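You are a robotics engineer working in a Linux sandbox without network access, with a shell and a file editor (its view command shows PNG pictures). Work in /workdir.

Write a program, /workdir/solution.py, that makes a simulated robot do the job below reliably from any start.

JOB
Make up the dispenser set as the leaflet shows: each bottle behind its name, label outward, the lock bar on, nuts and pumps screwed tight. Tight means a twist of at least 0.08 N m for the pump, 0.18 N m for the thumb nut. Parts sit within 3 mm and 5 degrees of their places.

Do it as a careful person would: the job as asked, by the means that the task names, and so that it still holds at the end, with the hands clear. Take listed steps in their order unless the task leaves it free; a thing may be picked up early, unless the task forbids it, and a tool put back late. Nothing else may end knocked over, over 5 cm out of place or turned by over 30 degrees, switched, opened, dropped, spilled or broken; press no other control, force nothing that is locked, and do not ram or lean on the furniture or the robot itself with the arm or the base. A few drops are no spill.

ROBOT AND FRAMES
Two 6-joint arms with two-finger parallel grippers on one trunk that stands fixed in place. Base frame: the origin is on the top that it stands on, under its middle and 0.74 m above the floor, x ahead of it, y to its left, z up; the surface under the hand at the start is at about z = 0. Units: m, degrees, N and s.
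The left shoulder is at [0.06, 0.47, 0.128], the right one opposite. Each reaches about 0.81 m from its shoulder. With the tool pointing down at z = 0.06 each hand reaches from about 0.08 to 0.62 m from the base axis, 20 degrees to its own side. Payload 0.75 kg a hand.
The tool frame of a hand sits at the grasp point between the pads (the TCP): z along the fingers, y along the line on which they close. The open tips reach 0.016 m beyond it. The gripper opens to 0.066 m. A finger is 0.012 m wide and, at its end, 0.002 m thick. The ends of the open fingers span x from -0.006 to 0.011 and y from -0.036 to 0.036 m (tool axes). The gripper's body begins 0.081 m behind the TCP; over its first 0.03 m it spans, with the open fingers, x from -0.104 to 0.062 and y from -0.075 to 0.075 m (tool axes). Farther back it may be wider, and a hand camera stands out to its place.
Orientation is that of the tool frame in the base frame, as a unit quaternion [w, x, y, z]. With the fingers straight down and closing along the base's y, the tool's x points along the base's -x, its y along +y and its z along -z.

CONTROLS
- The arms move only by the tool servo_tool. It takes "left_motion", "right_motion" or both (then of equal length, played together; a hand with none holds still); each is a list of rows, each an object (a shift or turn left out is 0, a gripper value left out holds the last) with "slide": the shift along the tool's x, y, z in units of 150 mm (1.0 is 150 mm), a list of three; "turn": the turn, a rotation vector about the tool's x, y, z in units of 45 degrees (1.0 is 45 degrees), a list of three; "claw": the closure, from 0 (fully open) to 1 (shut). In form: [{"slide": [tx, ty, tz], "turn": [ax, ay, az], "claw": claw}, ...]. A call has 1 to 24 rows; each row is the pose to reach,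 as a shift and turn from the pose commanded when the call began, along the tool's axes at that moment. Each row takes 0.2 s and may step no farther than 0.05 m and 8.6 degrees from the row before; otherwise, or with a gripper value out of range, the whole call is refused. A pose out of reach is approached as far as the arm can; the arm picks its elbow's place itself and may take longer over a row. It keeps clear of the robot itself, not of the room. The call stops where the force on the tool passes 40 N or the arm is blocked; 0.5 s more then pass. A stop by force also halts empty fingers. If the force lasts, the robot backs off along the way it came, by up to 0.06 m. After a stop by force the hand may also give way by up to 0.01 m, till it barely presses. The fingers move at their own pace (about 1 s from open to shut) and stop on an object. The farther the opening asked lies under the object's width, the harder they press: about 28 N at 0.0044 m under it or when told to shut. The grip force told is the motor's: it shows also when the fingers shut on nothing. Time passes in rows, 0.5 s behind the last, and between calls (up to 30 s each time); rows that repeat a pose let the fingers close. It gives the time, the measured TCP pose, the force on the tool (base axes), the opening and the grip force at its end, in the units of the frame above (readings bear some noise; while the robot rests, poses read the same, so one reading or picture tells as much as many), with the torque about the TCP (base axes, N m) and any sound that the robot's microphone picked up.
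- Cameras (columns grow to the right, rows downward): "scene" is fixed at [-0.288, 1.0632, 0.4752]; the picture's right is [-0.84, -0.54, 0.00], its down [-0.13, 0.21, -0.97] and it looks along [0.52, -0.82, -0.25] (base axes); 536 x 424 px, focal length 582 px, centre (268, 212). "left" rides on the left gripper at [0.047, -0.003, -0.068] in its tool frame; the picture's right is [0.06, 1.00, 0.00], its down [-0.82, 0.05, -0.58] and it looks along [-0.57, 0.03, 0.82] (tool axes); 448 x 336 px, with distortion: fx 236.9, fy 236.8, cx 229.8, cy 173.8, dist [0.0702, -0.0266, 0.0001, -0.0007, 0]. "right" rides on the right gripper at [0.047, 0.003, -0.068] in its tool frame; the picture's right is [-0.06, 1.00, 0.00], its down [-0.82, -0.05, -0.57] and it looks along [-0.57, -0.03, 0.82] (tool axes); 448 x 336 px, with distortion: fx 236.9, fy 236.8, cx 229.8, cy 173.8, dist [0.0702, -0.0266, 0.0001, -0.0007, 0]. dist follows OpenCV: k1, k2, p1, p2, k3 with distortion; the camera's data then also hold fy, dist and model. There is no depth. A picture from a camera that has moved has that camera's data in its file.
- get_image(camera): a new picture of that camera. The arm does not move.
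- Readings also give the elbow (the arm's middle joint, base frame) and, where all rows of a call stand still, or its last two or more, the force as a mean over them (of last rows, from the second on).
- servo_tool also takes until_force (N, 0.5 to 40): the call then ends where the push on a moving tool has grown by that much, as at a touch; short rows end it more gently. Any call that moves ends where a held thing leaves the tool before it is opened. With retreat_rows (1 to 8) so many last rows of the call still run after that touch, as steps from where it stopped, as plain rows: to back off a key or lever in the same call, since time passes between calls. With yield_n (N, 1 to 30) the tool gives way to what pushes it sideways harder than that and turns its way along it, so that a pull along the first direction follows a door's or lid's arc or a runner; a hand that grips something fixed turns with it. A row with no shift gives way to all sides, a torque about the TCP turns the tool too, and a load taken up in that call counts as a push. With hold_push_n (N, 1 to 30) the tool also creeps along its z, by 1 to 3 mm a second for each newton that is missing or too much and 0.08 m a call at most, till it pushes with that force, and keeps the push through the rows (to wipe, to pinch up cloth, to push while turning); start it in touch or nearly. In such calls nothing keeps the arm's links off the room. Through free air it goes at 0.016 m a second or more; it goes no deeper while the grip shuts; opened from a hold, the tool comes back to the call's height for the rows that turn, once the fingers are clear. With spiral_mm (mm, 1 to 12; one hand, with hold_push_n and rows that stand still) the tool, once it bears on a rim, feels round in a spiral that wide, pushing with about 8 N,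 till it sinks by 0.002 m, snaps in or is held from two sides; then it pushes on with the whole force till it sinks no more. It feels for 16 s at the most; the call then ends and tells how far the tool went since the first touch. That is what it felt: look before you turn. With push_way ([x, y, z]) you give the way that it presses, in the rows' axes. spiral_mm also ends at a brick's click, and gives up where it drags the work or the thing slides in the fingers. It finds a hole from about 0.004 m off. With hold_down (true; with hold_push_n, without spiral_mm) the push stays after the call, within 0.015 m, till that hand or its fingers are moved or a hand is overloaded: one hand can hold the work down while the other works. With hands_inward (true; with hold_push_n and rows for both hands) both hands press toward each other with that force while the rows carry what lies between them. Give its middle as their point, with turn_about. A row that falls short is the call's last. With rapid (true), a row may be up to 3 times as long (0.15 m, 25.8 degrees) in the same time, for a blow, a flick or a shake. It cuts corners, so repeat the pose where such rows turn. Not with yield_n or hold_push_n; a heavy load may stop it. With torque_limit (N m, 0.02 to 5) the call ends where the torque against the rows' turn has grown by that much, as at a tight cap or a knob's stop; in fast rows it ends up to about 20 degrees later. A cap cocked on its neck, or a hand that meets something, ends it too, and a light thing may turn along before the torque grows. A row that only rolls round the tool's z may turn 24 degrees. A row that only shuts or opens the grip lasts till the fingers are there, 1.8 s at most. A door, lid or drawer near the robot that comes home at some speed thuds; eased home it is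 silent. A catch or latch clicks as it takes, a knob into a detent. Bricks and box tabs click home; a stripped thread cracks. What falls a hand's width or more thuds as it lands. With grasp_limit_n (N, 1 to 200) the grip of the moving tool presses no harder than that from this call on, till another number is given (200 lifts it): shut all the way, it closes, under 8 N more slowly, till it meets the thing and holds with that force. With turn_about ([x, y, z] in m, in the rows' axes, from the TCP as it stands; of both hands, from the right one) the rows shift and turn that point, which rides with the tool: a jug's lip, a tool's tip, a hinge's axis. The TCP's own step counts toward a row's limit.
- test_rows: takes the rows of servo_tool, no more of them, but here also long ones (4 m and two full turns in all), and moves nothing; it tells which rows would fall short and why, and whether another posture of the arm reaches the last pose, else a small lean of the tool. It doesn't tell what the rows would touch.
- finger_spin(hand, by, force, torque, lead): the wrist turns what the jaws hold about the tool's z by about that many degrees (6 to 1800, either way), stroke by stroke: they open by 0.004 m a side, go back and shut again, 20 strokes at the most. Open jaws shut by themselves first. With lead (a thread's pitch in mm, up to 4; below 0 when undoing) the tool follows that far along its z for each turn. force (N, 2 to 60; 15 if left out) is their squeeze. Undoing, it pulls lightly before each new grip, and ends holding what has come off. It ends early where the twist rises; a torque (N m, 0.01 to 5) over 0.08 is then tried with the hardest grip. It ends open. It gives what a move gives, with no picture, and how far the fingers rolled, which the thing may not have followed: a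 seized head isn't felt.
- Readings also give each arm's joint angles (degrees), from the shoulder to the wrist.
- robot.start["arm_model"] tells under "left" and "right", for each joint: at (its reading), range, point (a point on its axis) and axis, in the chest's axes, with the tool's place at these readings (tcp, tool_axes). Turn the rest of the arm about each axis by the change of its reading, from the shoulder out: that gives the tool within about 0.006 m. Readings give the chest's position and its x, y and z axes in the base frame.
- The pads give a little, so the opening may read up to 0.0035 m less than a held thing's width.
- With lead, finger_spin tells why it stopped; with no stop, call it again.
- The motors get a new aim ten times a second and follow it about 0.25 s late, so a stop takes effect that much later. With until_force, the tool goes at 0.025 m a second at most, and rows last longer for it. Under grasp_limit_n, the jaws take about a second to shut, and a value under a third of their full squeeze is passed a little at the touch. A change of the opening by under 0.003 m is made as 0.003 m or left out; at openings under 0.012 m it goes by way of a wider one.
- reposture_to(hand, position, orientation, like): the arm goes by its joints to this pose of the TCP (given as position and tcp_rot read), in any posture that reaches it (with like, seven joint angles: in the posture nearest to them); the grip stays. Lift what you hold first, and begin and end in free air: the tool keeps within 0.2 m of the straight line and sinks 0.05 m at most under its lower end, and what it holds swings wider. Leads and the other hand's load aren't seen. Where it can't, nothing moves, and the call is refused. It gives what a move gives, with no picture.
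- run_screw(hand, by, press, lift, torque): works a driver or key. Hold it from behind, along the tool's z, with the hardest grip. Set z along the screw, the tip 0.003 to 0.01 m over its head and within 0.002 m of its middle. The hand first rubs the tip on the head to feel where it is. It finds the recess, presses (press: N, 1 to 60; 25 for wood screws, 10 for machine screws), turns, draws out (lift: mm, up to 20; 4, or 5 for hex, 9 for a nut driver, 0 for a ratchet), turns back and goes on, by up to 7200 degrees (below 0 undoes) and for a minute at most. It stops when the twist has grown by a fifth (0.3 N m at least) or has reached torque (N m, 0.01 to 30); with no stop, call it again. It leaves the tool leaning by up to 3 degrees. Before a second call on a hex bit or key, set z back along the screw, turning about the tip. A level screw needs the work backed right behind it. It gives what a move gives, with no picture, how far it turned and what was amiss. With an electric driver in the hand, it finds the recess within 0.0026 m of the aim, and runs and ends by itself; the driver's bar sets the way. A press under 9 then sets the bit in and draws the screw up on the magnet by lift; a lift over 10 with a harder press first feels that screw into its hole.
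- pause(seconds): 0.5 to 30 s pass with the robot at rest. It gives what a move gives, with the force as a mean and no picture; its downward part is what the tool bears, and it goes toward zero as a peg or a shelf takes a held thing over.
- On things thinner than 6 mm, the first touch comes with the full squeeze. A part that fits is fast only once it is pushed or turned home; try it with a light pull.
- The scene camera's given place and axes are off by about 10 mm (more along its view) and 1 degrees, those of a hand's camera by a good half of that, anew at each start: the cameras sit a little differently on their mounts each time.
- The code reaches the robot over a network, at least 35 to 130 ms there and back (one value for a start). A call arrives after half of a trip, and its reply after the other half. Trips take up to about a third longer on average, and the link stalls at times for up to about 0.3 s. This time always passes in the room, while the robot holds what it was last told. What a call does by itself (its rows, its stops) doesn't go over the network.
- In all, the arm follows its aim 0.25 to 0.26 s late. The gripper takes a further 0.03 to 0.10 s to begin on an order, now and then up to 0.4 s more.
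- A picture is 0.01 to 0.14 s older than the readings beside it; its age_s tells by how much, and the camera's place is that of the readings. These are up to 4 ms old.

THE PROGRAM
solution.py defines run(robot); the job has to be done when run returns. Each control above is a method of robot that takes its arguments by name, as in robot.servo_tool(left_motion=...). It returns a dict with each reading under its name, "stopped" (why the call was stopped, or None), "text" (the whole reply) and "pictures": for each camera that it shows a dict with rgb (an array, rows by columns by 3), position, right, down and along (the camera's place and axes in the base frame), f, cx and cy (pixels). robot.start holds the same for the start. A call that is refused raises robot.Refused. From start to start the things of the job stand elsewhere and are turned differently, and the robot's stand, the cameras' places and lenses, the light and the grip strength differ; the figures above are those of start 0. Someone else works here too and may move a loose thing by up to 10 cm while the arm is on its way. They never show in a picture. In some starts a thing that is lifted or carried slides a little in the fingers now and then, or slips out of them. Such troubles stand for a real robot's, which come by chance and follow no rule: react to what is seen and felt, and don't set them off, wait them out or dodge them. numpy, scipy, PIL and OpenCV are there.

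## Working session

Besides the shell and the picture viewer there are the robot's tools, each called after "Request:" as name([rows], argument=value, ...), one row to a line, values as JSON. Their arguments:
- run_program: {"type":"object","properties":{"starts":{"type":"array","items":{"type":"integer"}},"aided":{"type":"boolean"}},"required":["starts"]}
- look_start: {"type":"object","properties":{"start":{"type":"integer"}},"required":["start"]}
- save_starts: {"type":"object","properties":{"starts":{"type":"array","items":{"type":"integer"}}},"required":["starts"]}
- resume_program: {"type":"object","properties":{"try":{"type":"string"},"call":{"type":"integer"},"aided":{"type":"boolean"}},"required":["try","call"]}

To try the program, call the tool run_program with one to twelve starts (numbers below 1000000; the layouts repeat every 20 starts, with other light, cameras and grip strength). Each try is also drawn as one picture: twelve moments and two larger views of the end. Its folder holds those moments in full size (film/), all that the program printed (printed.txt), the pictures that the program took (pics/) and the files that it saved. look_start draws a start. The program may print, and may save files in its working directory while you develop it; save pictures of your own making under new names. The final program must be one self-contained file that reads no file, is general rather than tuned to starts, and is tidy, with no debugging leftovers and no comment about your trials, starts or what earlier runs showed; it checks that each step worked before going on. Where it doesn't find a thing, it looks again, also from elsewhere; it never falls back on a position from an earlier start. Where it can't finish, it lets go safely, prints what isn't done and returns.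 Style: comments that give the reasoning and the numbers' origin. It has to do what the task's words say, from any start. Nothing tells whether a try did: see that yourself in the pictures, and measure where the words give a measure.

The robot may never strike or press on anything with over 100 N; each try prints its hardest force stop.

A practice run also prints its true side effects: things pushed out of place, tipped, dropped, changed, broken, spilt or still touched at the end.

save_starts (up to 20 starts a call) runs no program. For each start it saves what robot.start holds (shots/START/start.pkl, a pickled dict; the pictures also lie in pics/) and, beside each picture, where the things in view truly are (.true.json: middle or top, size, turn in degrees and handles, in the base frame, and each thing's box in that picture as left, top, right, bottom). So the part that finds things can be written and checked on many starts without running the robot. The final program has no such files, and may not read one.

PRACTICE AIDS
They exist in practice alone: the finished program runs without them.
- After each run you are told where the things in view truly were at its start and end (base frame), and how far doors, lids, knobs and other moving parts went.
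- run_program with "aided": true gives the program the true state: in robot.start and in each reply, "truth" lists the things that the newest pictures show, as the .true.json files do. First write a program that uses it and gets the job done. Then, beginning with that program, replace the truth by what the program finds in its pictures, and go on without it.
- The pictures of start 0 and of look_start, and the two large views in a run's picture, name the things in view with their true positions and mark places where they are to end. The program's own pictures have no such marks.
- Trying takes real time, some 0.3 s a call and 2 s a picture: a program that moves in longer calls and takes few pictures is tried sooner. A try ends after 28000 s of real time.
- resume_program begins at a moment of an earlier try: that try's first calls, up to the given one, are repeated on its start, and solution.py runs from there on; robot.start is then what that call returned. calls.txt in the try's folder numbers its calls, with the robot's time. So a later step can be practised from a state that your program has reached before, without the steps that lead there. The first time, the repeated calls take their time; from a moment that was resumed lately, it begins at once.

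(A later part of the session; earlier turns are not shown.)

```bash
cd /workdir; sed -n 1,420p solution.py
```

```text
"""Make up the dispenser set, in the leaflet's order: bottles, lock bar, thumb nuts, pumps.

The parts have under 1 mm of play, while the arms are read several degrees wrong and rest
up to 0.01 m off their command. So all aiming is done by eye: the edges of simple shapes are
fitted to the hand cameras' pictures, and each fit corrects both the part and the arm.
The stand is first drawn to where both arms reach it. A step that fails raises Trouble; the
hands are then freed, the part is searched for, and the step is begun again.

Units are m, radians, N and N m, unless a name or a comment says otherwise.
"""
import itertools
import re

import cv2
import numpy as np
from scipy.spatial.transform import Rotation

MM = 0.001
DEG = np.pi / 180
UP = np.array([0.0, 0.0, 1.0])


class Trouble(Exception):
    """A step did not work out; the caller may try it again."""


# ---------------------------------------------------------------- poses (4 x 4)

def mm(*values):
    return np.array(values, float) * MM


def pose(shift=(0, 0, 0), turn=(0, 0, 0)):
    """The pose with this origin and this rotation vector (radians)."""
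    T = np.eye(4)
    T[:3, :3] = cv2.Rodrigues(np.array(turn, float))[0]
    T[:3, 3] = shift
    return T


def upright(x, y, z, yaw):
    return pose((x, y, z), (0, 0, yaw))


def inverse(T):
    back = np.eye(4)
    back[:3, :3] = T[:3, :3].T
    back[:3, 3] = -T[:3, :3].T @ T[:3, 3]
    return back


def carry(T, points):
    return np.asarray(points, float) @ T[:3, :3].T + T[:3, 3]


def six(T):
    """Shift and rotation vector of a pose, as six numbers."""
    return np.r_[T[:3, 3], Rotation.from_matrix(T[:3, :3]).as_rotvec()]


def unsix(v):
    return pose(v[:3], v[3:])


def adjoint(T):
    """Takes a small motion (shift, turn) given in frame T into T's parent frame."""
    R, (x, y, z) = T[:3, :3], T[:3, 3]
    A = np.zeros((6, 6))
    A[:3, :3] = A[3:, 3:] = R
    A[:3, 3:] = np.array([[0, -z, y], [z, 0, -x], [-y, x, 0]]) @ R
    return A


def spread_of(shift, turn):
    """Covariance of a pose from its deviations in mm and degrees, one or three of each."""
    return np.diag(np.r_[np.ones(3) * shift * MM, np.ones(3) * turn * DEG] ** 2)


def yaw_of(T):
    return np.arctan2(T[1, 0], T[0, 0])


def tilt_of(T):
    return np.arccos(np.clip(T[2, 2], -1, 1))


def wrap(angle, period=2 * np.pi):
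    return (angle + period / 2) % period - period / 2


def heading_of(v):
    return np.arctan2(v[1], v[0])


def length(v):
    return float(np.linalg.norm(v))


def unit(v):
    return np.asarray(v, float) / (length(v) + 1e-12)


# ---------------------------------------------------------------- shapes
# A shape gives the edges that it shows to an eye, as rows of point, tangent and
# the direction in which the picture has to get darker across it (0 if either),
# tells which points it hides from that eye, and has a skin of points about 5 mm
# apart, by which the hands keep clear of it.

def spaced(low, high, step=5 * MM):
    return np.linspace(low, high, int(np.ceil((high - low) / step)) + 1)


def stroke(a, b, dark=(0, 0, 0)):
    a, b = np.array(a, float), np.array(b, float)
    count = max(2, int(length(b - a) / (0.7 * MM)))
    rows = np.empty((count, 9))
    rows[:, :3] = a + np.outer((np.arange(count) + 0.5) / count, b - a)
    rows[:, 3:6] = (b - a) / count
    rows[:, 6:] = dark
    return rows


def circle(x, y, z, radius, dark=0):
    """A level circle; dark is 1 where its inside is the darker, -1 its outside."""
    count = max(24, int(2 * np.pi * radius / (0.7 * MM)))
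    a = np.arange(count) * 2 * np.pi / count
    out = np.c_[np.cos(a), np.sin(a), 0 * a]
    along = np.cross(UP, out) * 2 * np.pi * radius / count
    return np.c_[out * radius + (x, y, z), along, -dark * out]


def outline(corners, dark=0):
    """A closed line through the corners, with dark as for a circle."""
    corners = np.array(corners, float)
    middle = corners.mean(0)
    return np.vstack([stroke(a, b, dark * unit(middle - (a + b) / 2))
                      for a, b in zip(corners, np.roll(corners, -1, 0))])


class Mark:
    """Edges on a face, seen only from the side that the face looks to."""

    def __init__(self, rows, facing=UP):
        self.rows, self.facing = rows, np.array(facing, float)
        self.skin = np.empty((0, 3))

    def edges(self, eye):
        sight = eye - self.rows[:, :3]
        # Under 7 degrees of slant a face's edges run together in the picture.
        return self.rows[sight @ self.facing > 0.12 * np.linalg.norm(sight, axis=1)]

    def hides(self, eye, points):
        return np.zeros(len(points), bool)


class Block:
    """A box. With rounded edges only its outline shows sharply."""

    def __init__(self, low, high, rounding=0.0, sunk=0.0):
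        self.low, self.high = np.array(low, float), np.array(high, float)
        self.rounding = rounding
        self.sunk = sunk        # marks this deep under the top are still in sight
        grid = np.array(list(itertools.product(*map(spaced, self.low, self.high))))
        self.skin = grid[((grid == self.low) | (grid == self.high)).any(1)]

    def edges(self, eye):
        found = [np.empty((0, 9))]
        r = self.rounding
        ends = (self.low + r, self.high - r)
        for k in range(3):      # four edges run along each axis
            i, j = (k + 1) % 3, (k + 2) % 3
            for si, sj in itertools.product((0, 1), repeat=2):
                a = ends[0].copy()
                a[i], a[j] = ends[si][i], ends[sj][j]
                b = a.copy()
                b[k] = ends[1][k]
                out = np.zeros(3)
                out[i], out[j] = 2 * si - 1, 2 * sj - 1
                sight = eye - a
                seen = int(sight[i] * out[i] > r) + int(sight[j] * out[j] > r)
                if seen == 0 or (r and seen == 2):
                    continue
                if r:       # the outline lies where the sight grazes the rounding
                    sight[k] = 0
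                    side = unit(np.cross(np.eye(3)[k], sight))
                    side *= np.sign(side @ out)
                    a, b = a + r * side, b + r * side
                found.append(stroke(a, b))
        return np.vstack(found)

    def hides(self, eye, points):
        shrink = 0.3 * MM + 0.3 * self.rounding     # so that it does not hide its own edges
        with np.errstate(divide="ignore", invalid="ignore"):
            t0 = (self.low + shrink - eye) / (points - eye)
            t1 = (self.high - shrink - self.sunk * UP - eye) / (points - eye)
        enter, leave = np.minimum(t0, t1).max(1), np.maximum(t0, t1).min(1)
        return (enter < leave) & (enter < 1) & (leave > 0)


class Plate(Block):
    """A box with upright holes, each given as x and radius, along its middle line."""

    def __init__(self, low, high, rounding, holes):
        super().__init__(low, high, rounding)
        self.holes = holes
        self.rims = [circle(x, 0, self.high[2], radius) for x, radius in holes]

    def edges(self, eye):
        return np.vstack([super().edges(eye)] + self.rims)

    def hides(self, eye, points):
        hidden, ray = super().hides(eye, points), points - eye
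        with np.errstate(divide="ignore", invalid="ignore"):
            crossings = [eye + ray * np.minimum((z - eye[2]) / ray[:, 2:], 1)
                         for z in (self.low[2], self.high[2])]
        for x, radius in self.holes:
            off = [np.hypot(at[:, 0] - x, at[:, 1]) for at in crossings]
            hidden &= np.maximum(*off) > radius
        return hidden


class Rod:
    """An upright cylinder; rims names the end circles that show as edges."""

    def __init__(self, x, y, radius, foot, top, rims=("foot", "top"), dark=0):
        self.at, self.radius = np.array([x, y]), radius
        self.foot, self.top, self.dark = foot, top, dark
        self.rims = [circle(x, y, getattr(self, rim), radius) for rim in rims]
        self.skin = np.vstack([circle(x, y, z, radius)[::6, :3] for z in spaced(foot, top)])

    def edges(self, eye):
        found = [np.empty((0, 9))] + self.rims
        sight = eye[:2] - self.at
        if length(sight) > 1.5 * self.radius:
            for sign in (-1, 1):
                a = np.arctan2(sight[1], sight[0]) + sign * np.arccos(self.radius / length(sight))
                out = np.array([np.cos(a), np.sin(a), 0])
                x, y = self.at + self.radius * out[:2]
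                found.append(stroke((x, y, self.foot), (x, y, self.top), -self.dark * out))
        return np.vstack(found)

    def hides(self, eye, points):
        ray, start = points - eye, eye[:2] - self.at
        a = (ray[:, :2] ** 2).sum(1) + 1e-12
        b = ray[:, :2] @ start
        room = b * b - a * (start @ start - (self.radius - 0.2 * MM) ** 2)
        root = np.sqrt(np.maximum(room, 0))
        with np.errstate(divide="ignore", invalid="ignore"):
            t0 = (self.foot + 0.1 * MM - eye[2]) / ray[:, 2]
            t1 = (self.top - 0.1 * MM - eye[2]) / ray[:, 2]
        enter = np.maximum((-b - root) / a, np.minimum(t0, t1))
        leave = np.minimum((-b + root) / a, np.maximum(t0, t1))
        return (room > 0) & (enter < leave) & (enter < 1) & (leave > 0)


class Group:
    """Shapes that stand together at a pose. With shows off they only hide."""

    def __init__(self, shapes, at=None, shows=True):
        self.shapes, self.shows = list(shapes), shows
        self.at = np.eye(4) if at is None else at
        self.back = inverse(self.at)

    @property
    def skin(self):
        return carry(self.at, np.vstack([shape.skin for shape in self.shapes]))

    def edges(self, eye):
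        if not self.shows:
            return np.empty((0, 9))
        eye = carry(self.back, eye)
        rows = np.vstack([shape.edges(eye) for shape in self.shapes])
        turn = self.at[:3, :3].T
        return np.c_[carry(self.at, rows[:, :3]), rows[:, 3:6] @ turn, rows[:, 6:] @ turn]

    def hides(self, eye, points):
        eye, points = carry(self.back, eye), carry(self.back, points)
        hidden = np.zeros(len(points), bool)
        for shape in self.shapes:
            hidden |= shape.hides(eye, points)
        return hidden


class Outline(Group):
    """Shapes of one dark colour, of which only the edges against the background show."""

    def edges(self, eye):
        rows = super().edges(eye)
        return rows[~self.hides(eye, 2 * rows[:, :3] - eye)]


# ---------------------------------------------------------------- pictures

class Fit:
    """A shape's pose in the camera's frame, and how well the picture bears it out."""

    def __init__(self, at, info, match, count):
        self.at = at            # pose of the shape
        self.info = info        # inverse covariance from the edges, in the shape's axes
        self.match = match      # share of the edges in view that were found
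        self.count = count      # edge points in view, one every 3 px


class View:
    """One picture, and the fitting of shapes to its edges."""

    def __init__(self, picture):
        self.rgb = np.ascontiguousarray(picture["rgb"]).astype(np.float32)
        self.height, self.width = self.rgb.shape[:2]
        self.f = np.array([picture["f"], picture.get("fy", picture["f"])])
        self.centre = np.array([picture["cx"], picture["cy"]])
        self.dist = np.array(picture.get("dist", np.zeros(5)), float)
        axes = np.array([picture["right"], picture["down"], picture["along"]]).T
        self.told = pose(picture["position"], Rotation.from_matrix(axes).as_rotvec())
        self.free = np.ones((self.height, self.width), bool)
        self.free[:2] = self.free[-2:] = self.free[:, :2] = self.free[:, -2:] = False
        # Brightness and two colour differences. Shadows hardly change the latter,
        # so those count for more.
        mix = np.array([[1 / 3, 1 / 3, 1 / 3], [1.0, -1.0, 0], [0.5, 0.5, -1.0]], np.float32)
        self.tones = cv2.GaussianBlur(self.rgb @ mix.T, (0, 0), 0.6)
        self.maps = {}
        self.hue, self.saturation, self.brightness = self.colours()

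    def colours(self):
        """Hue and saturation from the logarithms of red and blue over green, which shade
        leaves alone. The cast is taken out by the wooden top, which is at 0.11, -0.27."""
        soft = cv2.GaussianBlur(self.rgb, (0, 0), 1.2)
        red, blue = (np.log((soft[..., k] + 5) / (soft[..., 1] + 5)) for k in (0, 2))
        brightness = soft.mean(2)
        top = (np.abs(red - 0.11) < 0.15) & (np.abs(blue + 0.27) < 0.16) & (brightness > 60)
        if top.mean() > 0.08:
            red, blue = red - np.median(red[top]) + 0.11, blue - np.median(blue[top]) - 0.27
        return np.degrees(np.arctan2(-blue, red)), np.hypot(red, blue), brightness

    def coloured(self, colour):
        """Which pixels have one of the COLOURS."""
        values = self.hue, self.saturation, self.brightness
        return np.all([(low <= v) & (v < high) for v, (low, high) in zip(values, COLOURS[colour])], axis=0)

    def share(self, colour, points):
        """Which share of those points that are in view has this colour, and how many are."""
        pixels, shown = self.in_view(points)
        i = np.rint(pixels[shown]).astype(int)
        return self.coloured(colour)[i[:, 1], i[:, 0]].sum() / max(len(i), 1), len(i)

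    def near(self, colour, points, least):
        """Which points are in view with at least this share of the colour within 8 px."""
        if colour not in self.maps:
            self.maps[colour] = cv2.blur((self.coloured(colour) & self.free).astype(np.float32), (17, 17))
        pixels, shown = self.in_view(points)
        i = np.rint(pixels[shown]).astype(int)
        shown[shown] = self.maps[colour][i[:, 1], i[:, 0]] > least
        return shown

    def redness(self, points):
        """The mean logarithm of red over green at those points that are in view."""
        pixels, shown = self.in_view(points)
        i = np.rint(pixels[shown]).astype(int)
        red = (self.saturation * np.cos(self.hue * DEG))[i[:, 1], i[:, 0]]
        return red.mean() if len(red) else np.nan

    def cover(self, points):
        """Leave out the part of the picture that the hull of these points takes up."""
        mask = np.zeros(self.free.shape, np.uint8)
        cv2.fillConvexPoly(mask, cv2.convexHull(self.project(points).astype(np.int32)), 1)
        self.free &= cv2.dilate(mask, np.ones((5, 5), np.uint8)) == 0

    def project(self, points):
        points = np.asarray(points, float)
        u = points[..., :2] / np.maximum(points[..., 2:], 1e-4)
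        r2 = np.minimum((u * u).sum(-1, keepdims=True), 2.0)
        return u * (1 + self.dist[0] * r2 + self.dist[1] * r2 * r2) * self.f + self.centre

    def ray(self, pixels):
        """Directions (z = 1) in the camera's frame through these pixels."""
        bent = (np.asarray(pixels, float) - self.centre) / self.f
        u = bent
        for _ in range(5):
            r2 = (u * u).sum(-1, keepdims=True)
            u = bent / (1 + self.dist[0] * r2 + self.dist[1] * r2 * r2)
        return np.concatenate([u, np.ones_like(u[..., :1])], -1)

    def in_view(self, points):
        """Pixels of these points, and which of them the picture shows."""
        pixels = self.project(points)
        i = np.clip(np.rint(pixels), 0, (self.width - 1, self.height - 1)).astype(int)
        return pixels, self.free[i[..., 1], i[..., 0]] & (np.asarray(points)[..., 2] > 0.02)

    def visible_edges(self, shape, at, spacing=3.0):
        """The shape's edge points in view, about spacing px apart: their rows, pixels,
        normals in the picture, and the sign of the brightness step along those."""
        eye = inverse(at)[:3, 3]
        rows = shape.edges(eye)
        pixels, shown = self.in_view(carry(at, rows[:, :3]))
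        rows, pixels = rows[shown], pixels[shown]
        step = self.project(carry(at, rows[:, :3] + rows[:, 3:6])) - pixels
        size = np.linalg.norm(step, axis=1) + 1e-9
        keep = np.diff(np.floor(np.cumsum(np.minimum(size, spacing)) / spacing), prepend=0) > 0
        keep[keep] = ~shape.hides(eye, rows[keep, :3])
        rows, pixels, step = rows[keep], pixels[keep], step[keep] / size[keep, None]
        normals = np.c_[-step[:, 1], step[:, 0]]
        darker = self.project(carry(at, rows[:, :3] + 1e-4 * rows[:, 6:])) - pixels
        return rows, pixels, normals, -np.sign(np.round((darker * normals).sum(1), 6))

    def steps(self, pixels, normals, signs, reach):
        """Edges met along each normal within reach px: their offsets and how clear
        they are (0 to 1), with 0 where there is no peak."""
        t = np.arange(-reach - 2, reach + 3, dtype=float)
        tangents = np.c_[normals[:, 1], -normals[:, 0]]
        profile = 0
        for side in (-1.5, 0, 1.5):     # the mean along the edge lessens the grain
            grid = (pixels + side * tangents)[:, None] + t[None, :, None] * normals[:, None]
            grid = grid.astype(np.float32)
            profile = profile + cv2.remap(self.tones, grid, None, cv2.INTER_LINEAR,
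                                          borderMode=cv2.BORDER_REPLICATE) / 3
        slope = profile[:, 2:] - profile[:, :-2]
        size = np.linalg.norm(slope, axis=2)
        before, here, after = size[:, :-2], size[:, 1:-1], size[:, 2:]
        peak = (here >= before) & (here > after)
        offset = t[2:-2] + 0.5 * (before - after) / np.minimum(before - 2 * here + after, -1e-6)
```

Request:
run_program(starts=[238,240,241,242,243,244,245,246,247,248,249,250], aided=false)

```text
start 238: the program ran to its end; ended at 1307 s after 786 calls; force stops 0; side effects: none; picture: runs/058_start238/film.png
truly, at the start (base frame, m): dispenser stand middle [0.433, 0.025, 0.064], turned 70.0 degrees; shampoo bottle middle [0.362, 0.36, 0.068], turned -88.0 degrees; conditioner bottle middle [0.462, 0.363, 0.068], turned -88.0 degrees; body wash bottle middle [0.262, 0.356, 0.068], turned -88.0 degrees; lock bar middle [0.348, -0.204, 0.024], turned 5.0 degrees; pump middle [0.265, -0.302, 0.074], turned -85.0 degrees; pump middle [0.349, -0.295, 0.074], turned -85.0 degrees; pump middle [0.434, -0.287, 0.074], turned -85.0 degrees; thumb nut middle [0.315, 0.273, 0.016], turned 2.0 degrees; thumb nut middle [0.415, 0.277, 0.016], turned 2.0 degrees; blue pump tray middle [0.352, -0.249, 0.047], turned -85.0 degrees; blue bottle tray middle [0.364, 0.325, 0.007], turned -88.0 degrees; dispenser leaflet middle [0.647, -0.031, 0.133], turned -95.0 degrees
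truly, at the end (base frame, m): dispenser stand middle [0.234, 0.007, 0.064], turned 9.0 degrees; shampoo bottle middle [0.169, -0.003, 0.074], turned 7.0 degrees; conditioner bottle middle [0.234, 0.007, 0.074], turned 7.0 degrees; body wash bottle middle [0.299, 0.017, 0.074], turned 7.0 degrees; lock bar middle [0.234, 0.007, 0.112], turned 9.0 degrees; pump middle [0.169, -0.01, 0.1], turned 0.0 degrees; pump middle [0.3, 0.011, 0.1], turned 13.0 degrees; pump middle [0.233, 0.001, 0.1], turned -7.0 degrees; thumb nut middle [0.354, 0.026, 0.125], turned -56.0 degrees; thumb nut middle [0.113, -0.012, 0.125], turned -88.0 degrees; blue pump tray middle [0.352, -0.249, 0.047], turned -85.0 degrees; blue bottle tray middle [0.364, 0.325, 0.007], turned -88.0 degrees; spindle middle [0.295, 0.64, 0.056], turned 0.0 degrees; divider middle [0.185, 0.643, 0.044], turned -90.0 degrees; spindle middle [0.295, 0.69, 0.056], turned 0.0 degrees; dispenser leaflet middle [0.647, -0.031, 0.133], turned -95.0 degrees
The dispenser set is made up.

start 240: the program ran to its end; ended at 1374 s after 828 calls; force stops 0; side effects: none; picture: runs/058_start240/film.png
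truly, at the start (base frame, m): dispenser stand middle [0.373, 0.031, 0.064], turned -15.0 degrees; shampoo bottle middle [0.365, 0.382, 0.068], turned -88.0 degrees; conditioner bottle middle [0.465, 0.386, 0.068], turned -88.0 degrees; body wash bottle middle [0.265, 0.377, 0.068], turned -88.0 degrees; lock bar middle [0.384, -0.241, 0.024], turned -1.0 degrees; pump middle [0.291, -0.329, 0.074], turned -91.0 degrees; pump middle [0.376, -0.33, 0.074], turned -91.0 degrees; pump middle [0.461, -0.332, 0.074], turned -91.0 degrees; thumb nut middle [0.318, 0.295, 0.016], turned 2.0 degrees; thumb nut middle [0.418, 0.299, 0.016], turned 2.0 degrees; blue bottle tray middle [0.366, 0.347, 0.007], turned -88.0 degrees; blue pump tray middle [0.383, -0.286, 0.047], turned -91.0 degrees; dispenser leaflet middle [0.691, -0.036, 0.133], turned -85.0 degrees
truly, at the end (base frame, m): dispenser stand middle [0.23, -0.005, 0.064], turned 8.0 degrees; shampoo bottle middle [0.164, -0.014, 0.074], turned 7.0 degrees; conditioner bottle middle [0.23, -0.005, 0.074], turned 6.0 degrees; body wash bottle middle [0.295, 0.005, 0.074], turned 6.0 degrees; lock bar middle [0.23, -0.006, 0.112], turned 8.0 degrees; pump middle [0.294, -0.002, 0.1], turned -9.0 degrees; pump middle [0.163, -0.021, 0.1], turned -8.0 degrees; pump middle [0.229, -0.011, 0.1], turned -9.0 degrees; thumb nut middle [0.35, 0.012, 0.125], turned -119.0 degrees; thumb nut middle [0.109, -0.022, 0.125], turned -84.0 degrees; blue pump tray middle [0.383, -0.286, 0.047], turned -91.0 degrees; blue bottle tray middle [0.366, 0.347, 0.007], turned -88.0 degrees
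The dispenser set is made up.

start 241: the program ran to its end; ended at 1758 s after 1155 calls; force stops 0; side effects: none; picture: runs/058_start241/film.png
truly, at the start (base frame, m): dispenser stand middle [0.319, 0.011, 0.064], turned -6.0 degrees; shampoo bottle middle [0.38, 0.36, 0.068], turned -92.0 degrees; conditioner bottle middle [0.48, 0.356, 0.068], turned -92.0 degrees; body wash bottle middle [0.28, 0.364, 0.068], turned -92.0 degrees; lock bar middle [0.377, -0.172, 0.024], turned -8.0 degrees; pump middle [0.274, -0.249, 0.074], turned -98.0 degrees; pump middle [0.358, -0.26, 0.074], turned -98.0 degrees; thumb nut middle [0.327, 0.277, 0.016], turned -2.0 degrees; thumb nut middle [0.427, 0.273, 0.016], turned -2.0 degrees; blue pump tray middle [0.371, -0.216, 0.047], turned -98.0 degrees; blue bottle tray middle [0.379, 0.325, 0.007], turned -92.0 degrees; dispenser leaflet middle [0.684, 0.057, 0.133], turned -91.0 degrees
truly, at the end (base frame, m): dispenser stand middle [0.215, 0.006, 0.064], turned 15.0 degrees; shampoo bottle middle [0.151, -0.012, 0.074], turned 14.0 degrees; conditioner bottle middle [0.215, 0.006, 0.074], turned 14.0 degrees; body wash bottle middle [0.278, 0.024, 0.074], turned 15.0 degrees; lock bar middle [0.214, 0.005, 0.112], turned 15.0 degrees; pump middle [0.151, -0.018, 0.1], turned -1.0 degrees; pump middle [0.278, 0.017, 0.1], turned 4.0 degrees; pump middle [0.214, -0.001, 0.1], turned -2.0 degrees; thumb nut middle [0.332, 0.038, 0.125], turned -66.0 degrees; thumb nut middle [0.097, -0.027, 0.125], turned -80.0 degrees; blue pump tray middle [0.371, -0.216, 0.047], turned -98.0 degrees; blue bottle tray middle [0.379, 0.325, 0.007], turned -92.0 degrees; spindle middle [0.295,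 0.64, 0.056], turned 0.0 degrees; divider middle [0.185, 0.643, 0.044], turned -90.0 degrees; spindle middle [0.295, 0.69, 0.056], turned 0.0 degrees; divider middle [0.185, 0.691, 0.044], turned -90.0 degrees
The dispenser set is made up.

start 242: the program ran to its end; ended at 1267 s after 771 calls; force stops 0; side effects: none; picture: runs/058_start242/film.png
truly, at the start (base frame, m): dispenser stand middle [0.334, 0.048, 0.064], turned 0.0 degrees; shampoo bottle middle [0.345, 0.354, 0.068], turned -80.0 degrees; conditioner bottle middle [0.443, 0.37, 0.068], turned -80.0 degrees; body wash bottle middle [0.246, 0.337, 0.068], turned -80.0 degrees; lock bar middle [0.37, -0.178, 0.024], turned -7.0 degrees; pump middle [0.268, -0.256, 0.074], turned -97.0 degrees; pump middle [0.353, -0.267, 0.074], turned -97.0 degrees; pump middle [0.437, -0.277, 0.074], turned -97.0 degrees; thumb nut middle [0.31, 0.261, 0.016], turned 10.0 degrees; thumb nut middle [0.408, 0.278, 0.016], turned 10.0 degrees; blue pump tray middle [0.365, -0.223, 0.047], turned -97.0 degrees; blue bottle tray middle [0.35, 0.319, 0.007], turned -80.0 degrees; dispenser leaflet middle [0.698, -0.009, 0.133], turned -83.0 degrees
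truly, at the end (base frame, m): dispenser stand middle [0.213, 0.01, 0.064], turned 14.0 degrees; shampoo bottle middle [0.149, -0.006, 0.074], turned 13.0 degrees; conditioner bottle middle [0.213, 0.01, 0.074], turned 13.0 degrees; body wash bottle middle [0.277, 0.027, 0.074], turned 13.0 degrees; lock bar middle [0.212, 0.01, 0.112], turned 15.0 degrees; pump middle [0.214, 0.004, 0.1], turned 13.0 degrees; pump middle [0.271, 0.029, 0.1], turned -108.0 degrees; pump middle [0.15, -0.012, 0.1], turned 13.0 degrees; thumb nut middle [0.095, -0.02, 0.125], turned -53.0 degrees; thumb nut middle [0.331, 0.041, 0.125], turned -70.0 degrees; blue pump tray middle [0.365, -0.223, 0.047], turned -97.0 degrees; blue bottle tray middle [0.35, 0.319, 0.007], turned -80.0 degrees; spindle middle [0.295, 0.64, 0.056], turned 0.0 degrees; divider middle [0.185, 0.643, 0.044], turned -90.0 degrees; divider middle [0.185, 0.691, 0.044], turned -90.0 degrees
The dispenser set is made up.

start 243: the program ran to its end; ended at 1319 s after 779 calls; force stops 0; side effects: none; picture: runs/058_start243/film.png
truly, at the start (base frame, m): dispenser stand middle [0.352, 0.051, 0.064], turned -176.0 degrees; shampoo bottle middle [0.349, 0.391, 0.068], turned -72.0 degrees; conditioner bottle middle [0.444, 0.422, 0.068], turned -72.0 degrees; body wash bottle middle [0.254, 0.36, 0.068], turned -72.0 degrees; lock bar middle [0.386, -0.247, 0.024], turned -1.0 degrees; pump middle [0.292, -0.335, 0.074], turned -91.0 degrees; pump middle [0.377, -0.337, 0.074], turned -91.0 degrees; pump middle [0.454, -0.315, 0.074], turned -114.0 degrees; thumb nut middle [0.328, 0.295, 0.016], turned 18.0 degrees; thumb nut middle [0.423, 0.326, 0.016], turned 18.0 degrees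; blue bottle tray middle [0.36, 0.358, 0.007], turned -72.0 degrees; blue pump tray middle [0.385, -0.292, 0.047], turned -91.0 degrees; dispenser leaflet middle [0.685, 0.013, 0.133], turned -99.0 degrees
truly, at the end (base frame, m): dispenser stand middle [0.212, 0.009, 0.064], turned -166.0 degrees; shampoo bottle middle [0.276, 0.025, 0.074], turned -168.0 degrees; conditioner bottle middle [0.212, 0.009, 0.074], turned -168.0 degrees; body wash bottle middle [0.147, -0.006, 0.074], turned -166.0 degrees; lock bar middle [0.212, 0.01, 0.112], turned 14.0 degrees; thumb nut middle [0.33, 0.038, 0.125], turned -48.0 degrees; thumb nut middle [0.093, -0.02, 0.125], turned -73.0 degrees; blue pump tray middle [0.385, -0.292, 0.047], turned -91.0 degrees; blue bottle tray middle [0.36, 0.358, 0.007], turned -72.0 degrees; spindle middle [0.295, 0.64, 0.056], turned 0.0 degrees; divider middle [0.185, 0.643, 0.044], turned -90.0 degrees; spindle middle [0.295, 0.69, 0.056], turned 0.0 degrees; divider middle [0.185, 0.691, 0.044], turned -90.0 degrees
The dispenser set is made up.

start 244: the program ran to its end; ended at 1302 s after 733 calls; force stops 0; side effects: none; picture: runs/058_start244/film.png
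truly, at the start (base frame, m): dispenser stand middle [0.397, 0.026, 0.064], turned -111.0 degrees; shampoo bottle middle [0.363, 0.393, 0.068], turned -86.0 degrees; conditioner bottle middle [0.463, 0.401, 0.068], turned -86.0 degrees; body wash bottle middle [0.264, 0.385, 0.068], turned -86.0 degrees; lock bar middle [0.342, -0.236, 0.024], turned 12.0 degrees; pump middle [0.271, -0.343, 0.074], turned -78.0 degrees; pump middle [0.355, -0.325, 0.074], turned -78.0 degrees; thumb nut middle [0.32, 0.305, 0.016], turned 4.0 degrees; thumb nut middle [0.42, 0.312, 0.016], turned 4.0 degrees; blue pump tray middle [0.351, -0.28, 0.047], turned -78.0 degrees; blue bottle tray middle [0.366, 0.358, 0.007], turned -86.0 degrees; dispenser leaflet middle [0.656, 0.11, 0.133], turned -92.0 degrees
truly, at the end (base frame, m): dispenser stand middle [0.223, 0.011, 0.064], turned -168.0 degrees; shampoo bottle middle [0.287, 0.024, 0.074], turned -170.0 degrees; conditioner bottle middle [0.223, 0.011, 0.074], turned -170.0 degrees; body wash bottle middle [0.158, -0.003, 0.074], turned -170.0 degrees; lock bar middle [0.222, 0.011, 0.112], turned 12.0 degrees; pump middle [0.288, 0.031, 0.1], turned 178.0 degrees; thumb nut middle [0.103, -0.014, 0.125], turned -96.0 degrees; thumb nut middle [0.342, 0.036, 0.125], turned 7.0 degrees; blue pump tray middle [0.351, -0.28, 0.047], turned -78.0 degrees; blue bottle tray middle [0.366, 0.358, 0.007], turned -86.0 degrees; spindle middle [0.295, 0.64, 0.056], turned 0.0 degrees; divider middle [0.185, 0.643, 0.044], turned -90.0 degrees; spindle middle [0.295, 0.69, 0.056], turned 0.0 degrees; dispenser leaflet middle [0.656, 0.11, 0.133], turned -92.0 degrees; divider middle [0.185, 0.691, 0.044], turned -90.0 degrees
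The dispenser set is made up.

start 245: the program ran to its end; ended at 1254 s after 741 calls; force stops 0; side effects: none; picture: runs/058_start245/film.png
truly, at the start (base frame, m): dispenser stand middle [0.327, 0.06, 0.064], turned 169.0 degrees; shampoo bottle middle [0.361, 0.368, 0.068], turned -97.0 degrees; conditioner bottle middle [0.46, 0.357, 0.068], turned -97.0 degrees; body wash bottle middle [0.261, 0.38, 0.068], turned -97.0 degrees; lock bar middle [0.371, -0.197, 0.024], turned -8.0 degrees; pump middle [0.268, -0.273, 0.074], turned -98.0 degrees; pump middle [0.352, -0.285, 0.074], turned -98.0 degrees; pump middle [0.436, -0.297, 0.074], turned -98.0 degrees; thumb nut middle [0.301, 0.29, 0.016], turned -7.0 degrees; thumb nut middle [0.4, 0.278, 0.016], turned -7.0 degrees; blue bottle tray middle [0.357, 0.334, 0.007], turned -97.0 degrees; blue pump tray middle [0.365, -0.241, 0.047], turned -98.0 degrees; dispenser leaflet middle [0.673, -0.012, 0.133], turned -93.0 degrees
truly, at the end (base frame, m): dispenser stand middle [0.228, 0.009, 0.064], turned -164.0 degrees; shampoo bottle middle [0.291, 0.028, 0.074], turned -166.0 degrees; conditioner bottle middle [0.228, 0.009, 0.074], turned -165.0 degrees; body wash bottle middle [0.164, -0.009, 0.074], turned -165.0 degrees; lock bar middle [0.228, 0.009, 0.112], turned 16.0 degrees; pump middle [0.228, 0.016, 0.1], turned 179.0 degrees; pump middle [0.163, -0.003, 0.1], turned -167.0 degrees; pump middle [0.292, 0.034, 0.1], turned 170.0 degrees; thumb nut middle [0.345, 0.044, 0.125], turned -64.0 degrees; thumb nut middle [0.11, -0.025, 0.125], turned -76.0 degrees; blue pump tray middle [0.365, -0.241, 0.047], turned -98.0 degrees; blue bottle tray middle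 [0.357, 0.334, 0.007], turned -97.0 degrees; spindle middle [0.295, 0.64, 0.056], turned 0.0 degrees
The dispenser set is made up.

start 246: the program ran to its end; ended at 1386 s after 791 calls; force stops 0; side effects: none; picture: runs/058_start246/film.png
truly, at the start (base frame, m): dispenser stand middle [0.381, 0.096, 0.064], turned 20.0 degrees; shampoo bottle middle [0.381, 0.37, 0.068], turned -102.0 degrees; conditioner bottle middle [0.479, 0.349, 0.068], turned -102.0 degrees; body wash bottle middle [0.283, 0.391, 0.068], turned -102.0 degrees; lock bar middle [0.375, -0.207, 0.024], turned -2.0 degrees; pump middle [0.28, -0.293, 0.074], turned -92.0 degrees; pump middle [0.365, -0.297, 0.074], turned -92.0 degrees; pump middle [0.45, -0.3, 0.074], turned -92.0 degrees; thumb nut middle [0.315, 0.297, 0.016], turned -12.0 degrees; thumb nut middle [0.412, 0.276, 0.016], turned -12.0 degrees; blue bottle tray middle [0.374, 0.336, 0.007], turned -102.0 degrees; blue pump tray middle [0.373, -0.252, 0.047], turned -92.0 degrees; dispenser leaflet middle [0.674, 0.136, 0.133], turned -92.0 degrees
truly, at the end (base frame, m): dispenser stand middle [0.232, 0.004, 0.064], turned 11.0 degrees; shampoo bottle middle [0.167, -0.009, 0.074], turned 10.0 degrees; conditioner bottle middle [0.232, 0.004, 0.074], turned 9.0 degrees; body wash bottle middle [0.297, 0.017, 0.074], turned 9.0 degrees; lock bar middle [0.231, 0.003, 0.112], turned 11.0 degrees; pump middle [0.296, 0.01, 0.1], turned -5.0 degrees; pump middle [0.233, -0.003, 0.1], turned 11.0 degrees; pump middle [0.168, -0.016, 0.1], turned 4.0 degrees; thumb nut middle [0.112, -0.02, 0.125], turned -78.0 degrees; thumb nut middle [0.352, 0.028, 0.125], turned 161.0 degrees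; blue pump tray middle [0.373, -0.252, 0.047], turned -92.0 degrees; blue bottle tray middle [0.374, 0.336, 0.007], turned -102.0 degrees; dispenser leaflet middle [0.674, 0.136, 0.133], turned -92.0 degrees
The dispenser set is made up.

start 247: the program ran to its end; ended at 1288 s after 792 calls; force stops 0; side effects: none; picture: runs/058_start247/film.png
truly, at the start (base frame, m): dispenser stand middle [0.379, -0.006, 0.064], turned 142.0 degrees; shampoo bottle middle [0.355, 0.347, 0.068], turned -86.0 degrees; conditioner bottle middle [0.455, 0.354, 0.068], turned -86.0 degrees; body wash bottle middle [0.255, 0.339, 0.068], turned -86.0 degrees; lock bar middle [0.382, -0.245, 0.024], turned -6.0 degrees; pump middle [0.281, -0.325, 0.074], turned -96.0 degrees; pump middle [0.366, -0.334, 0.074], turned -96.0 degrees; pump middle [0.45, -0.343, 0.074], turned -96.0 degrees; thumb nut middle [0.311, 0.258, 0.016], turned 4.0 degrees; thumb nut middle [0.411, 0.265, 0.016], turned 4.0 degrees; blue pump tray middle [0.377, -0.29, 0.047], turned -96.0 degrees; blue bottle tray middle [0.358, 0.312, 0.007], turned -86.0 degrees; dispenser leaflet middle [0.679, 0.115, 0.133], turned -92.0 degrees
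truly, at the end (base frame, m): dispenser stand middle [0.221, 0.001, 0.064], turned -168.0 degrees; shampoo bottle middle [0.286, 0.015, 0.074], turned -170.0 degrees; conditioner bottle middle [0.221, 0.001, 0.074], turned -170.0 degrees; body wash bottle middle [0.157, -0.012, 0.074], turned -170.0 degrees; lock bar middle [0.221, 0.001, 0.112], turned 12.0 degrees; pump middle [0.222, 0.008, 0.1], turned 176.0 degrees; pump middle [0.157, -0.006, 0.1], turned 175.0 degrees; pump middle [0.286, 0.021, 0.1], turned -180.0 degrees; thumb nut middle [0.341, 0.026, 0.125], turned -53.0 degrees; thumb nut middle [0.102, -0.024, 0.125], turned -66.0 degrees; blue pump tray middle [0.377, -0.29, 0.047], turned -96.0 degrees; blue bottle tray middle [0.358, 0.312, 0.007], turned -86.0 degrees; spindle middle [0.295, 0.64, 0.056], turned 0.0 degrees; divider middle [0.185, 0.643, 0.044], turned -90.0 degrees; spindle middle [0.295, 0.69, 0.056], turned 0.0 degrees; dispenser leaflet middle [0.679, 0.115, 0.133], turned -92.0 degrees
The dispenser set is made up.

start 248: the program ran to its end; ended at 1271 s after 756 calls; force stops 0; side effects: none; picture: runs/058_start248/film.png
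truly, at the start (base frame, m): dispenser stand middle [0.373, 0.028, 0.064], turned -148.0 degrees; shampoo bottle middle [0.364, 0.379, 0.068], turned -99.0 degrees; conditioner bottle middle [0.463, 0.364, 0.068], turned -99.0 degrees; body wash bottle middle [0.265, 0.394, 0.068], turned -99.0 degrees; lock bar middle [0.338, -0.231, 0.024], turned 18.0 degrees; pump middle [0.277, -0.344, 0.074], turned -72.0 degrees; pump middle [0.354, -0.336, 0.074], turned 162.0 degrees; pump middle [0.44, -0.293, 0.074], turned -72.0 degrees; thumb nut middle [0.302, 0.303, 0.016], turned -9.0 degrees; thumb nut middle [0.401, 0.288, 0.016], turned -9.0 degrees; blue pump tray middle [0.351, -0.274, 0.047], turned -72.0 degrees; blue bottle tray middle [0.359, 0.345, 0.007], turned -99.0 degrees; dispenser leaflet middle [0.651, -0.053, 0.133], turned -91.0 degrees
truly, at the end (base frame, m): dispenser stand middle [0.224, 0.005, 0.064], turned -168.0 degrees; shampoo bottle middle [0.288, 0.018, 0.074], turned -170.0 degrees; conditioner bottle middle [0.224, 0.005, 0.074], turned -170.0 degrees; body wash bottle middle [0.159, -0.009, 0.074], turned -170.0 degrees; lock bar middle [0.223, 0.004, 0.112], turned 12.0 degrees; pump middle [0.289, 0.025, 0.1], turned 176.0 degrees; pump middle [0.16, -0.003, 0.1], turned 175.0 degrees; pump middle [0.222, 0.011, 0.1], turned -170.0 degrees; thumb nut middle [0.343, 0.03, 0.125], turned -86.0 degrees; thumb nut middle [0.104, -0.021, 0.125], turned -98.0 degrees; blue pump tray middle [0.351, -0.274, 0.047], turned -72.0 degrees; blue bottle tray middle [0.359, 0.345, 0.007], turned -99.0 degrees; dispenser leaflet middle [0.651, -0.053, 0.133], turned -91.0 degrees
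The dispenser set is made up.

start 249: the program ran to its end; ended at 1240 s after 721 calls; force stops 0; side effects: none; picture: runs/058_start249/film.png
truly, at the start (base frame, m): dispenser stand middle [0.37, 0.033, 0.064], turned -177.0 degrees; shampoo bottle middle [0.343, 0.361, 0.068], turned -100.0 degrees; conditioner bottle middle [0.441, 0.343, 0.068], turned -100.0 degrees; body wash bottle middle [0.244, 0.379, 0.068], turned -100.0 degrees; lock bar middle [0.375, -0.118, 0.024], turned -6.0 degrees; pump middle [0.275, -0.198, 0.074], turned -96.0 degrees; pump middle [0.347, -0.188, 0.074], turned -63.0 degrees; pump middle [0.444, -0.215, 0.074], turned -96.0 degrees; thumb nut middle [0.279, 0.286, 0.016], turned -10.0 degrees; thumb nut middle [0.377, 0.268, 0.016], turned -10.0 degrees; blue pump tray middle [0.371, -0.162, 0.047], turned -96.0 degrees; blue bottle tray middle [0.337, 0.326, 0.007], turned -100.0 degrees; dispenser leaflet middle [0.689, -0.02, 0.133], turned -88.0 degrees
truly, at the end (base frame, m): dispenser stand middle [0.219, 0.006, 0.064], turned -166.0 degrees; shampoo bottle middle [0.283, 0.022, 0.074], turned -168.0 degrees; conditioner bottle middle [0.219, 0.006, 0.074], turned -168.0 degrees; body wash bottle middle [0.155, -0.01, 0.074], turned -168.0 degrees; lock bar middle [0.218, 0.006, 0.112], turned 14.0 degrees; pump middle [0.156, -0.004, 0.1], turned 178.0 degrees; pump middle [0.22, 0.012, 0.1], turned 178.0 degrees; pump middle [0.284, 0.029, 0.1], turned 177.0 degrees; thumb nut middle [0.338, 0.036, 0.125], turned -124.0 degrees; thumb nut middle [0.101, -0.024, 0.125], turned -92.0 degrees; blue bottle tray middle [0.337, 0.326, 0.007], turned -100.0 degrees; blue pump tray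 middle [0.371, -0.162, 0.047], turned -96.0 degrees; spindle middle [0.295, 0.64, 0.056], turned 0.0 degrees; divider middle [0.185, 0.643, 0.044], turned -90.0 degrees; spindle middle [0.295, 0.69, 0.056], turned 0.0 degrees; divider middle [0.185, 0.691, 0.044], turned -90.0 degrees
The dispenser set is made up.

start 250: the program ran to its end; ended at 1326 s after 796 calls; force stops 0; side effects: none; picture: runs/058_start250/film.png
truly, at the start (base frame, m): dispenser stand middle [0.338, -0.039, 0.064], turned -170.0 degrees; shampoo bottle middle [0.362, 0.378, 0.068], turned -90.0 degrees; conditioner bottle middle [0.462, 0.378, 0.068], turned -90.0 degrees; body wash bottle middle [0.262, 0.377, 0.068], turned -90.0 degrees; lock bar middle [0.358, -0.202, 0.024], turned 3.0 degrees; pump middle [0.271, -0.296, 0.074], turned -87.0 degrees; pump middle [0.356, -0.292, 0.074], turned -87.0 degrees; pump middle [0.44, -0.273, 0.074], turned -15.0 degrees; thumb nut middle [0.312, 0.292, 0.016], turned 0.0 degrees; thumb nut middle [0.412, 0.293, 0.016], turned 0.0 degrees; blue pump tray middle [0.36, -0.247, 0.047], turned -87.0 degrees; blue bottle tray middle [0.362, 0.343, 0.007], turned -90.0 degrees; dispenser leaflet middle [0.632, 0.118, 0.133], turned -90.0 degrees
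truly, at the end (base frame, m): dispenser stand middle [0.214, 0.006, 0.064], turned -170.0 degrees; shampoo bottle middle [0.279, 0.018, 0.074], turned -172.0 degrees; conditioner bottle middle [0.214, 0.006, 0.074], turned -172.0 degrees; body wash bottle middle [0.149, -0.005, 0.074], turned -172.0 degrees; lock bar middle [0.214, 0.006, 0.112], turned 10.0 degrees; pump middle [0.215, 0.013, 0.1], turned 171.0 degrees; pump middle [0.149, 0.002, 0.1], turned -176.0 degrees; pump middle [0.284, 0.022, 0.1], turned 131.0 degrees; thumb nut middle [0.335, 0.027, 0.125], turned -67.0 degrees; thumb nut middle [0.094, -0.014, 0.125], turned -72.0 degrees; blue pump tray middle [0.36, -0.247, 0.047], turned -87.0 degrees; blue bottle tray middle [0.362, 0.343, 0.007], turned -90.0 degrees; dispenser leaflet middle [0.632, 0.118, 0.133], turned -90.0 degrees
The dispenser set is made up.
```

View /workdir/runs/058_start243/film.png

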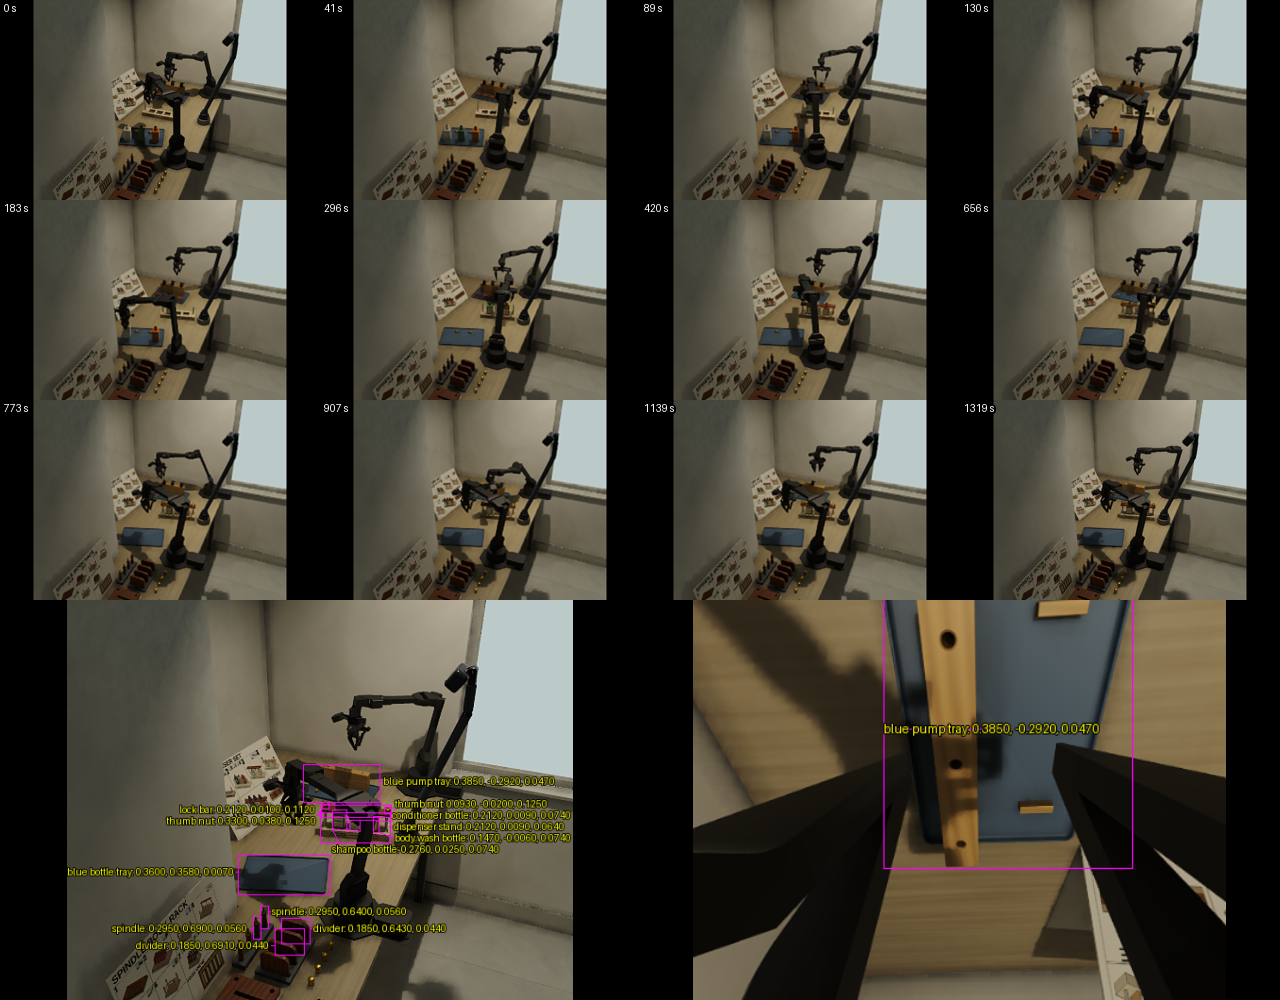

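View /workdir/runs/058_start244/film.png

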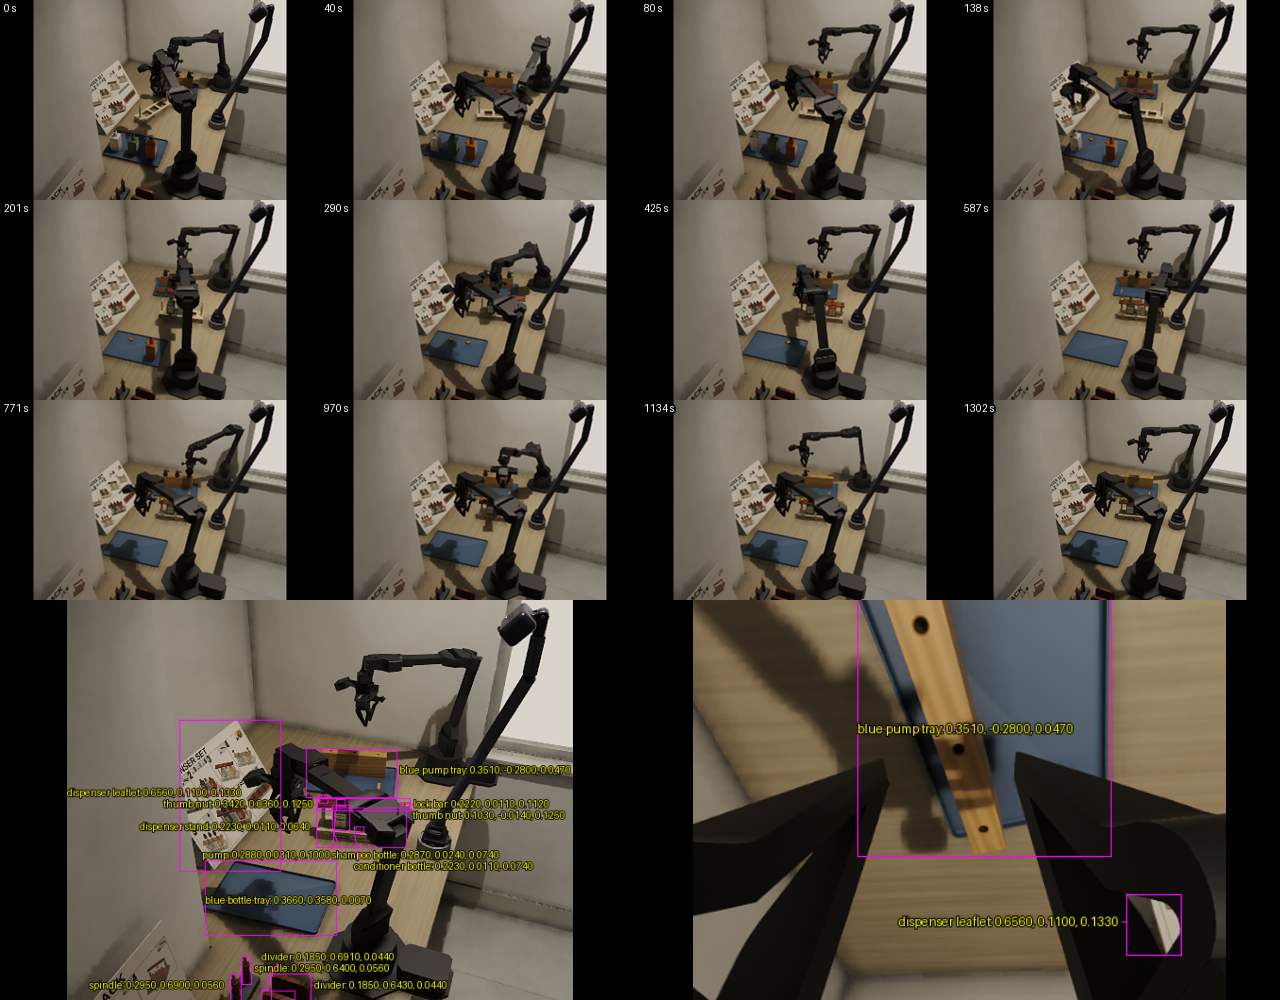

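```bash
cd /workdir; for s in 238 240 241 242 243 244 245 246 247 248 249 250; do echo "== $s"; cat runs/058_start$s/printed.txt | cut -c1-200; done; ls runs/058_start243
```

```text
== 238
The dispenser set is made up.
== 240
The dispenser set is made up.
== 241
The dispenser set is made up.
== 242
The dispenser set is made up.
== 243
The dispenser set is made up.
== 244
The dispenser set is made up.
== 245
The dispenser set is made up.
== 246
The dispenser set is made up.
== 247
The dispenser set is made up.
== 248
The dispenser set is made up.
== 249
The dispenser set is made up.
== 250
The dispenser set is made up.
calls.txt
film
film.png
pics
printed.txt
solution.py
```

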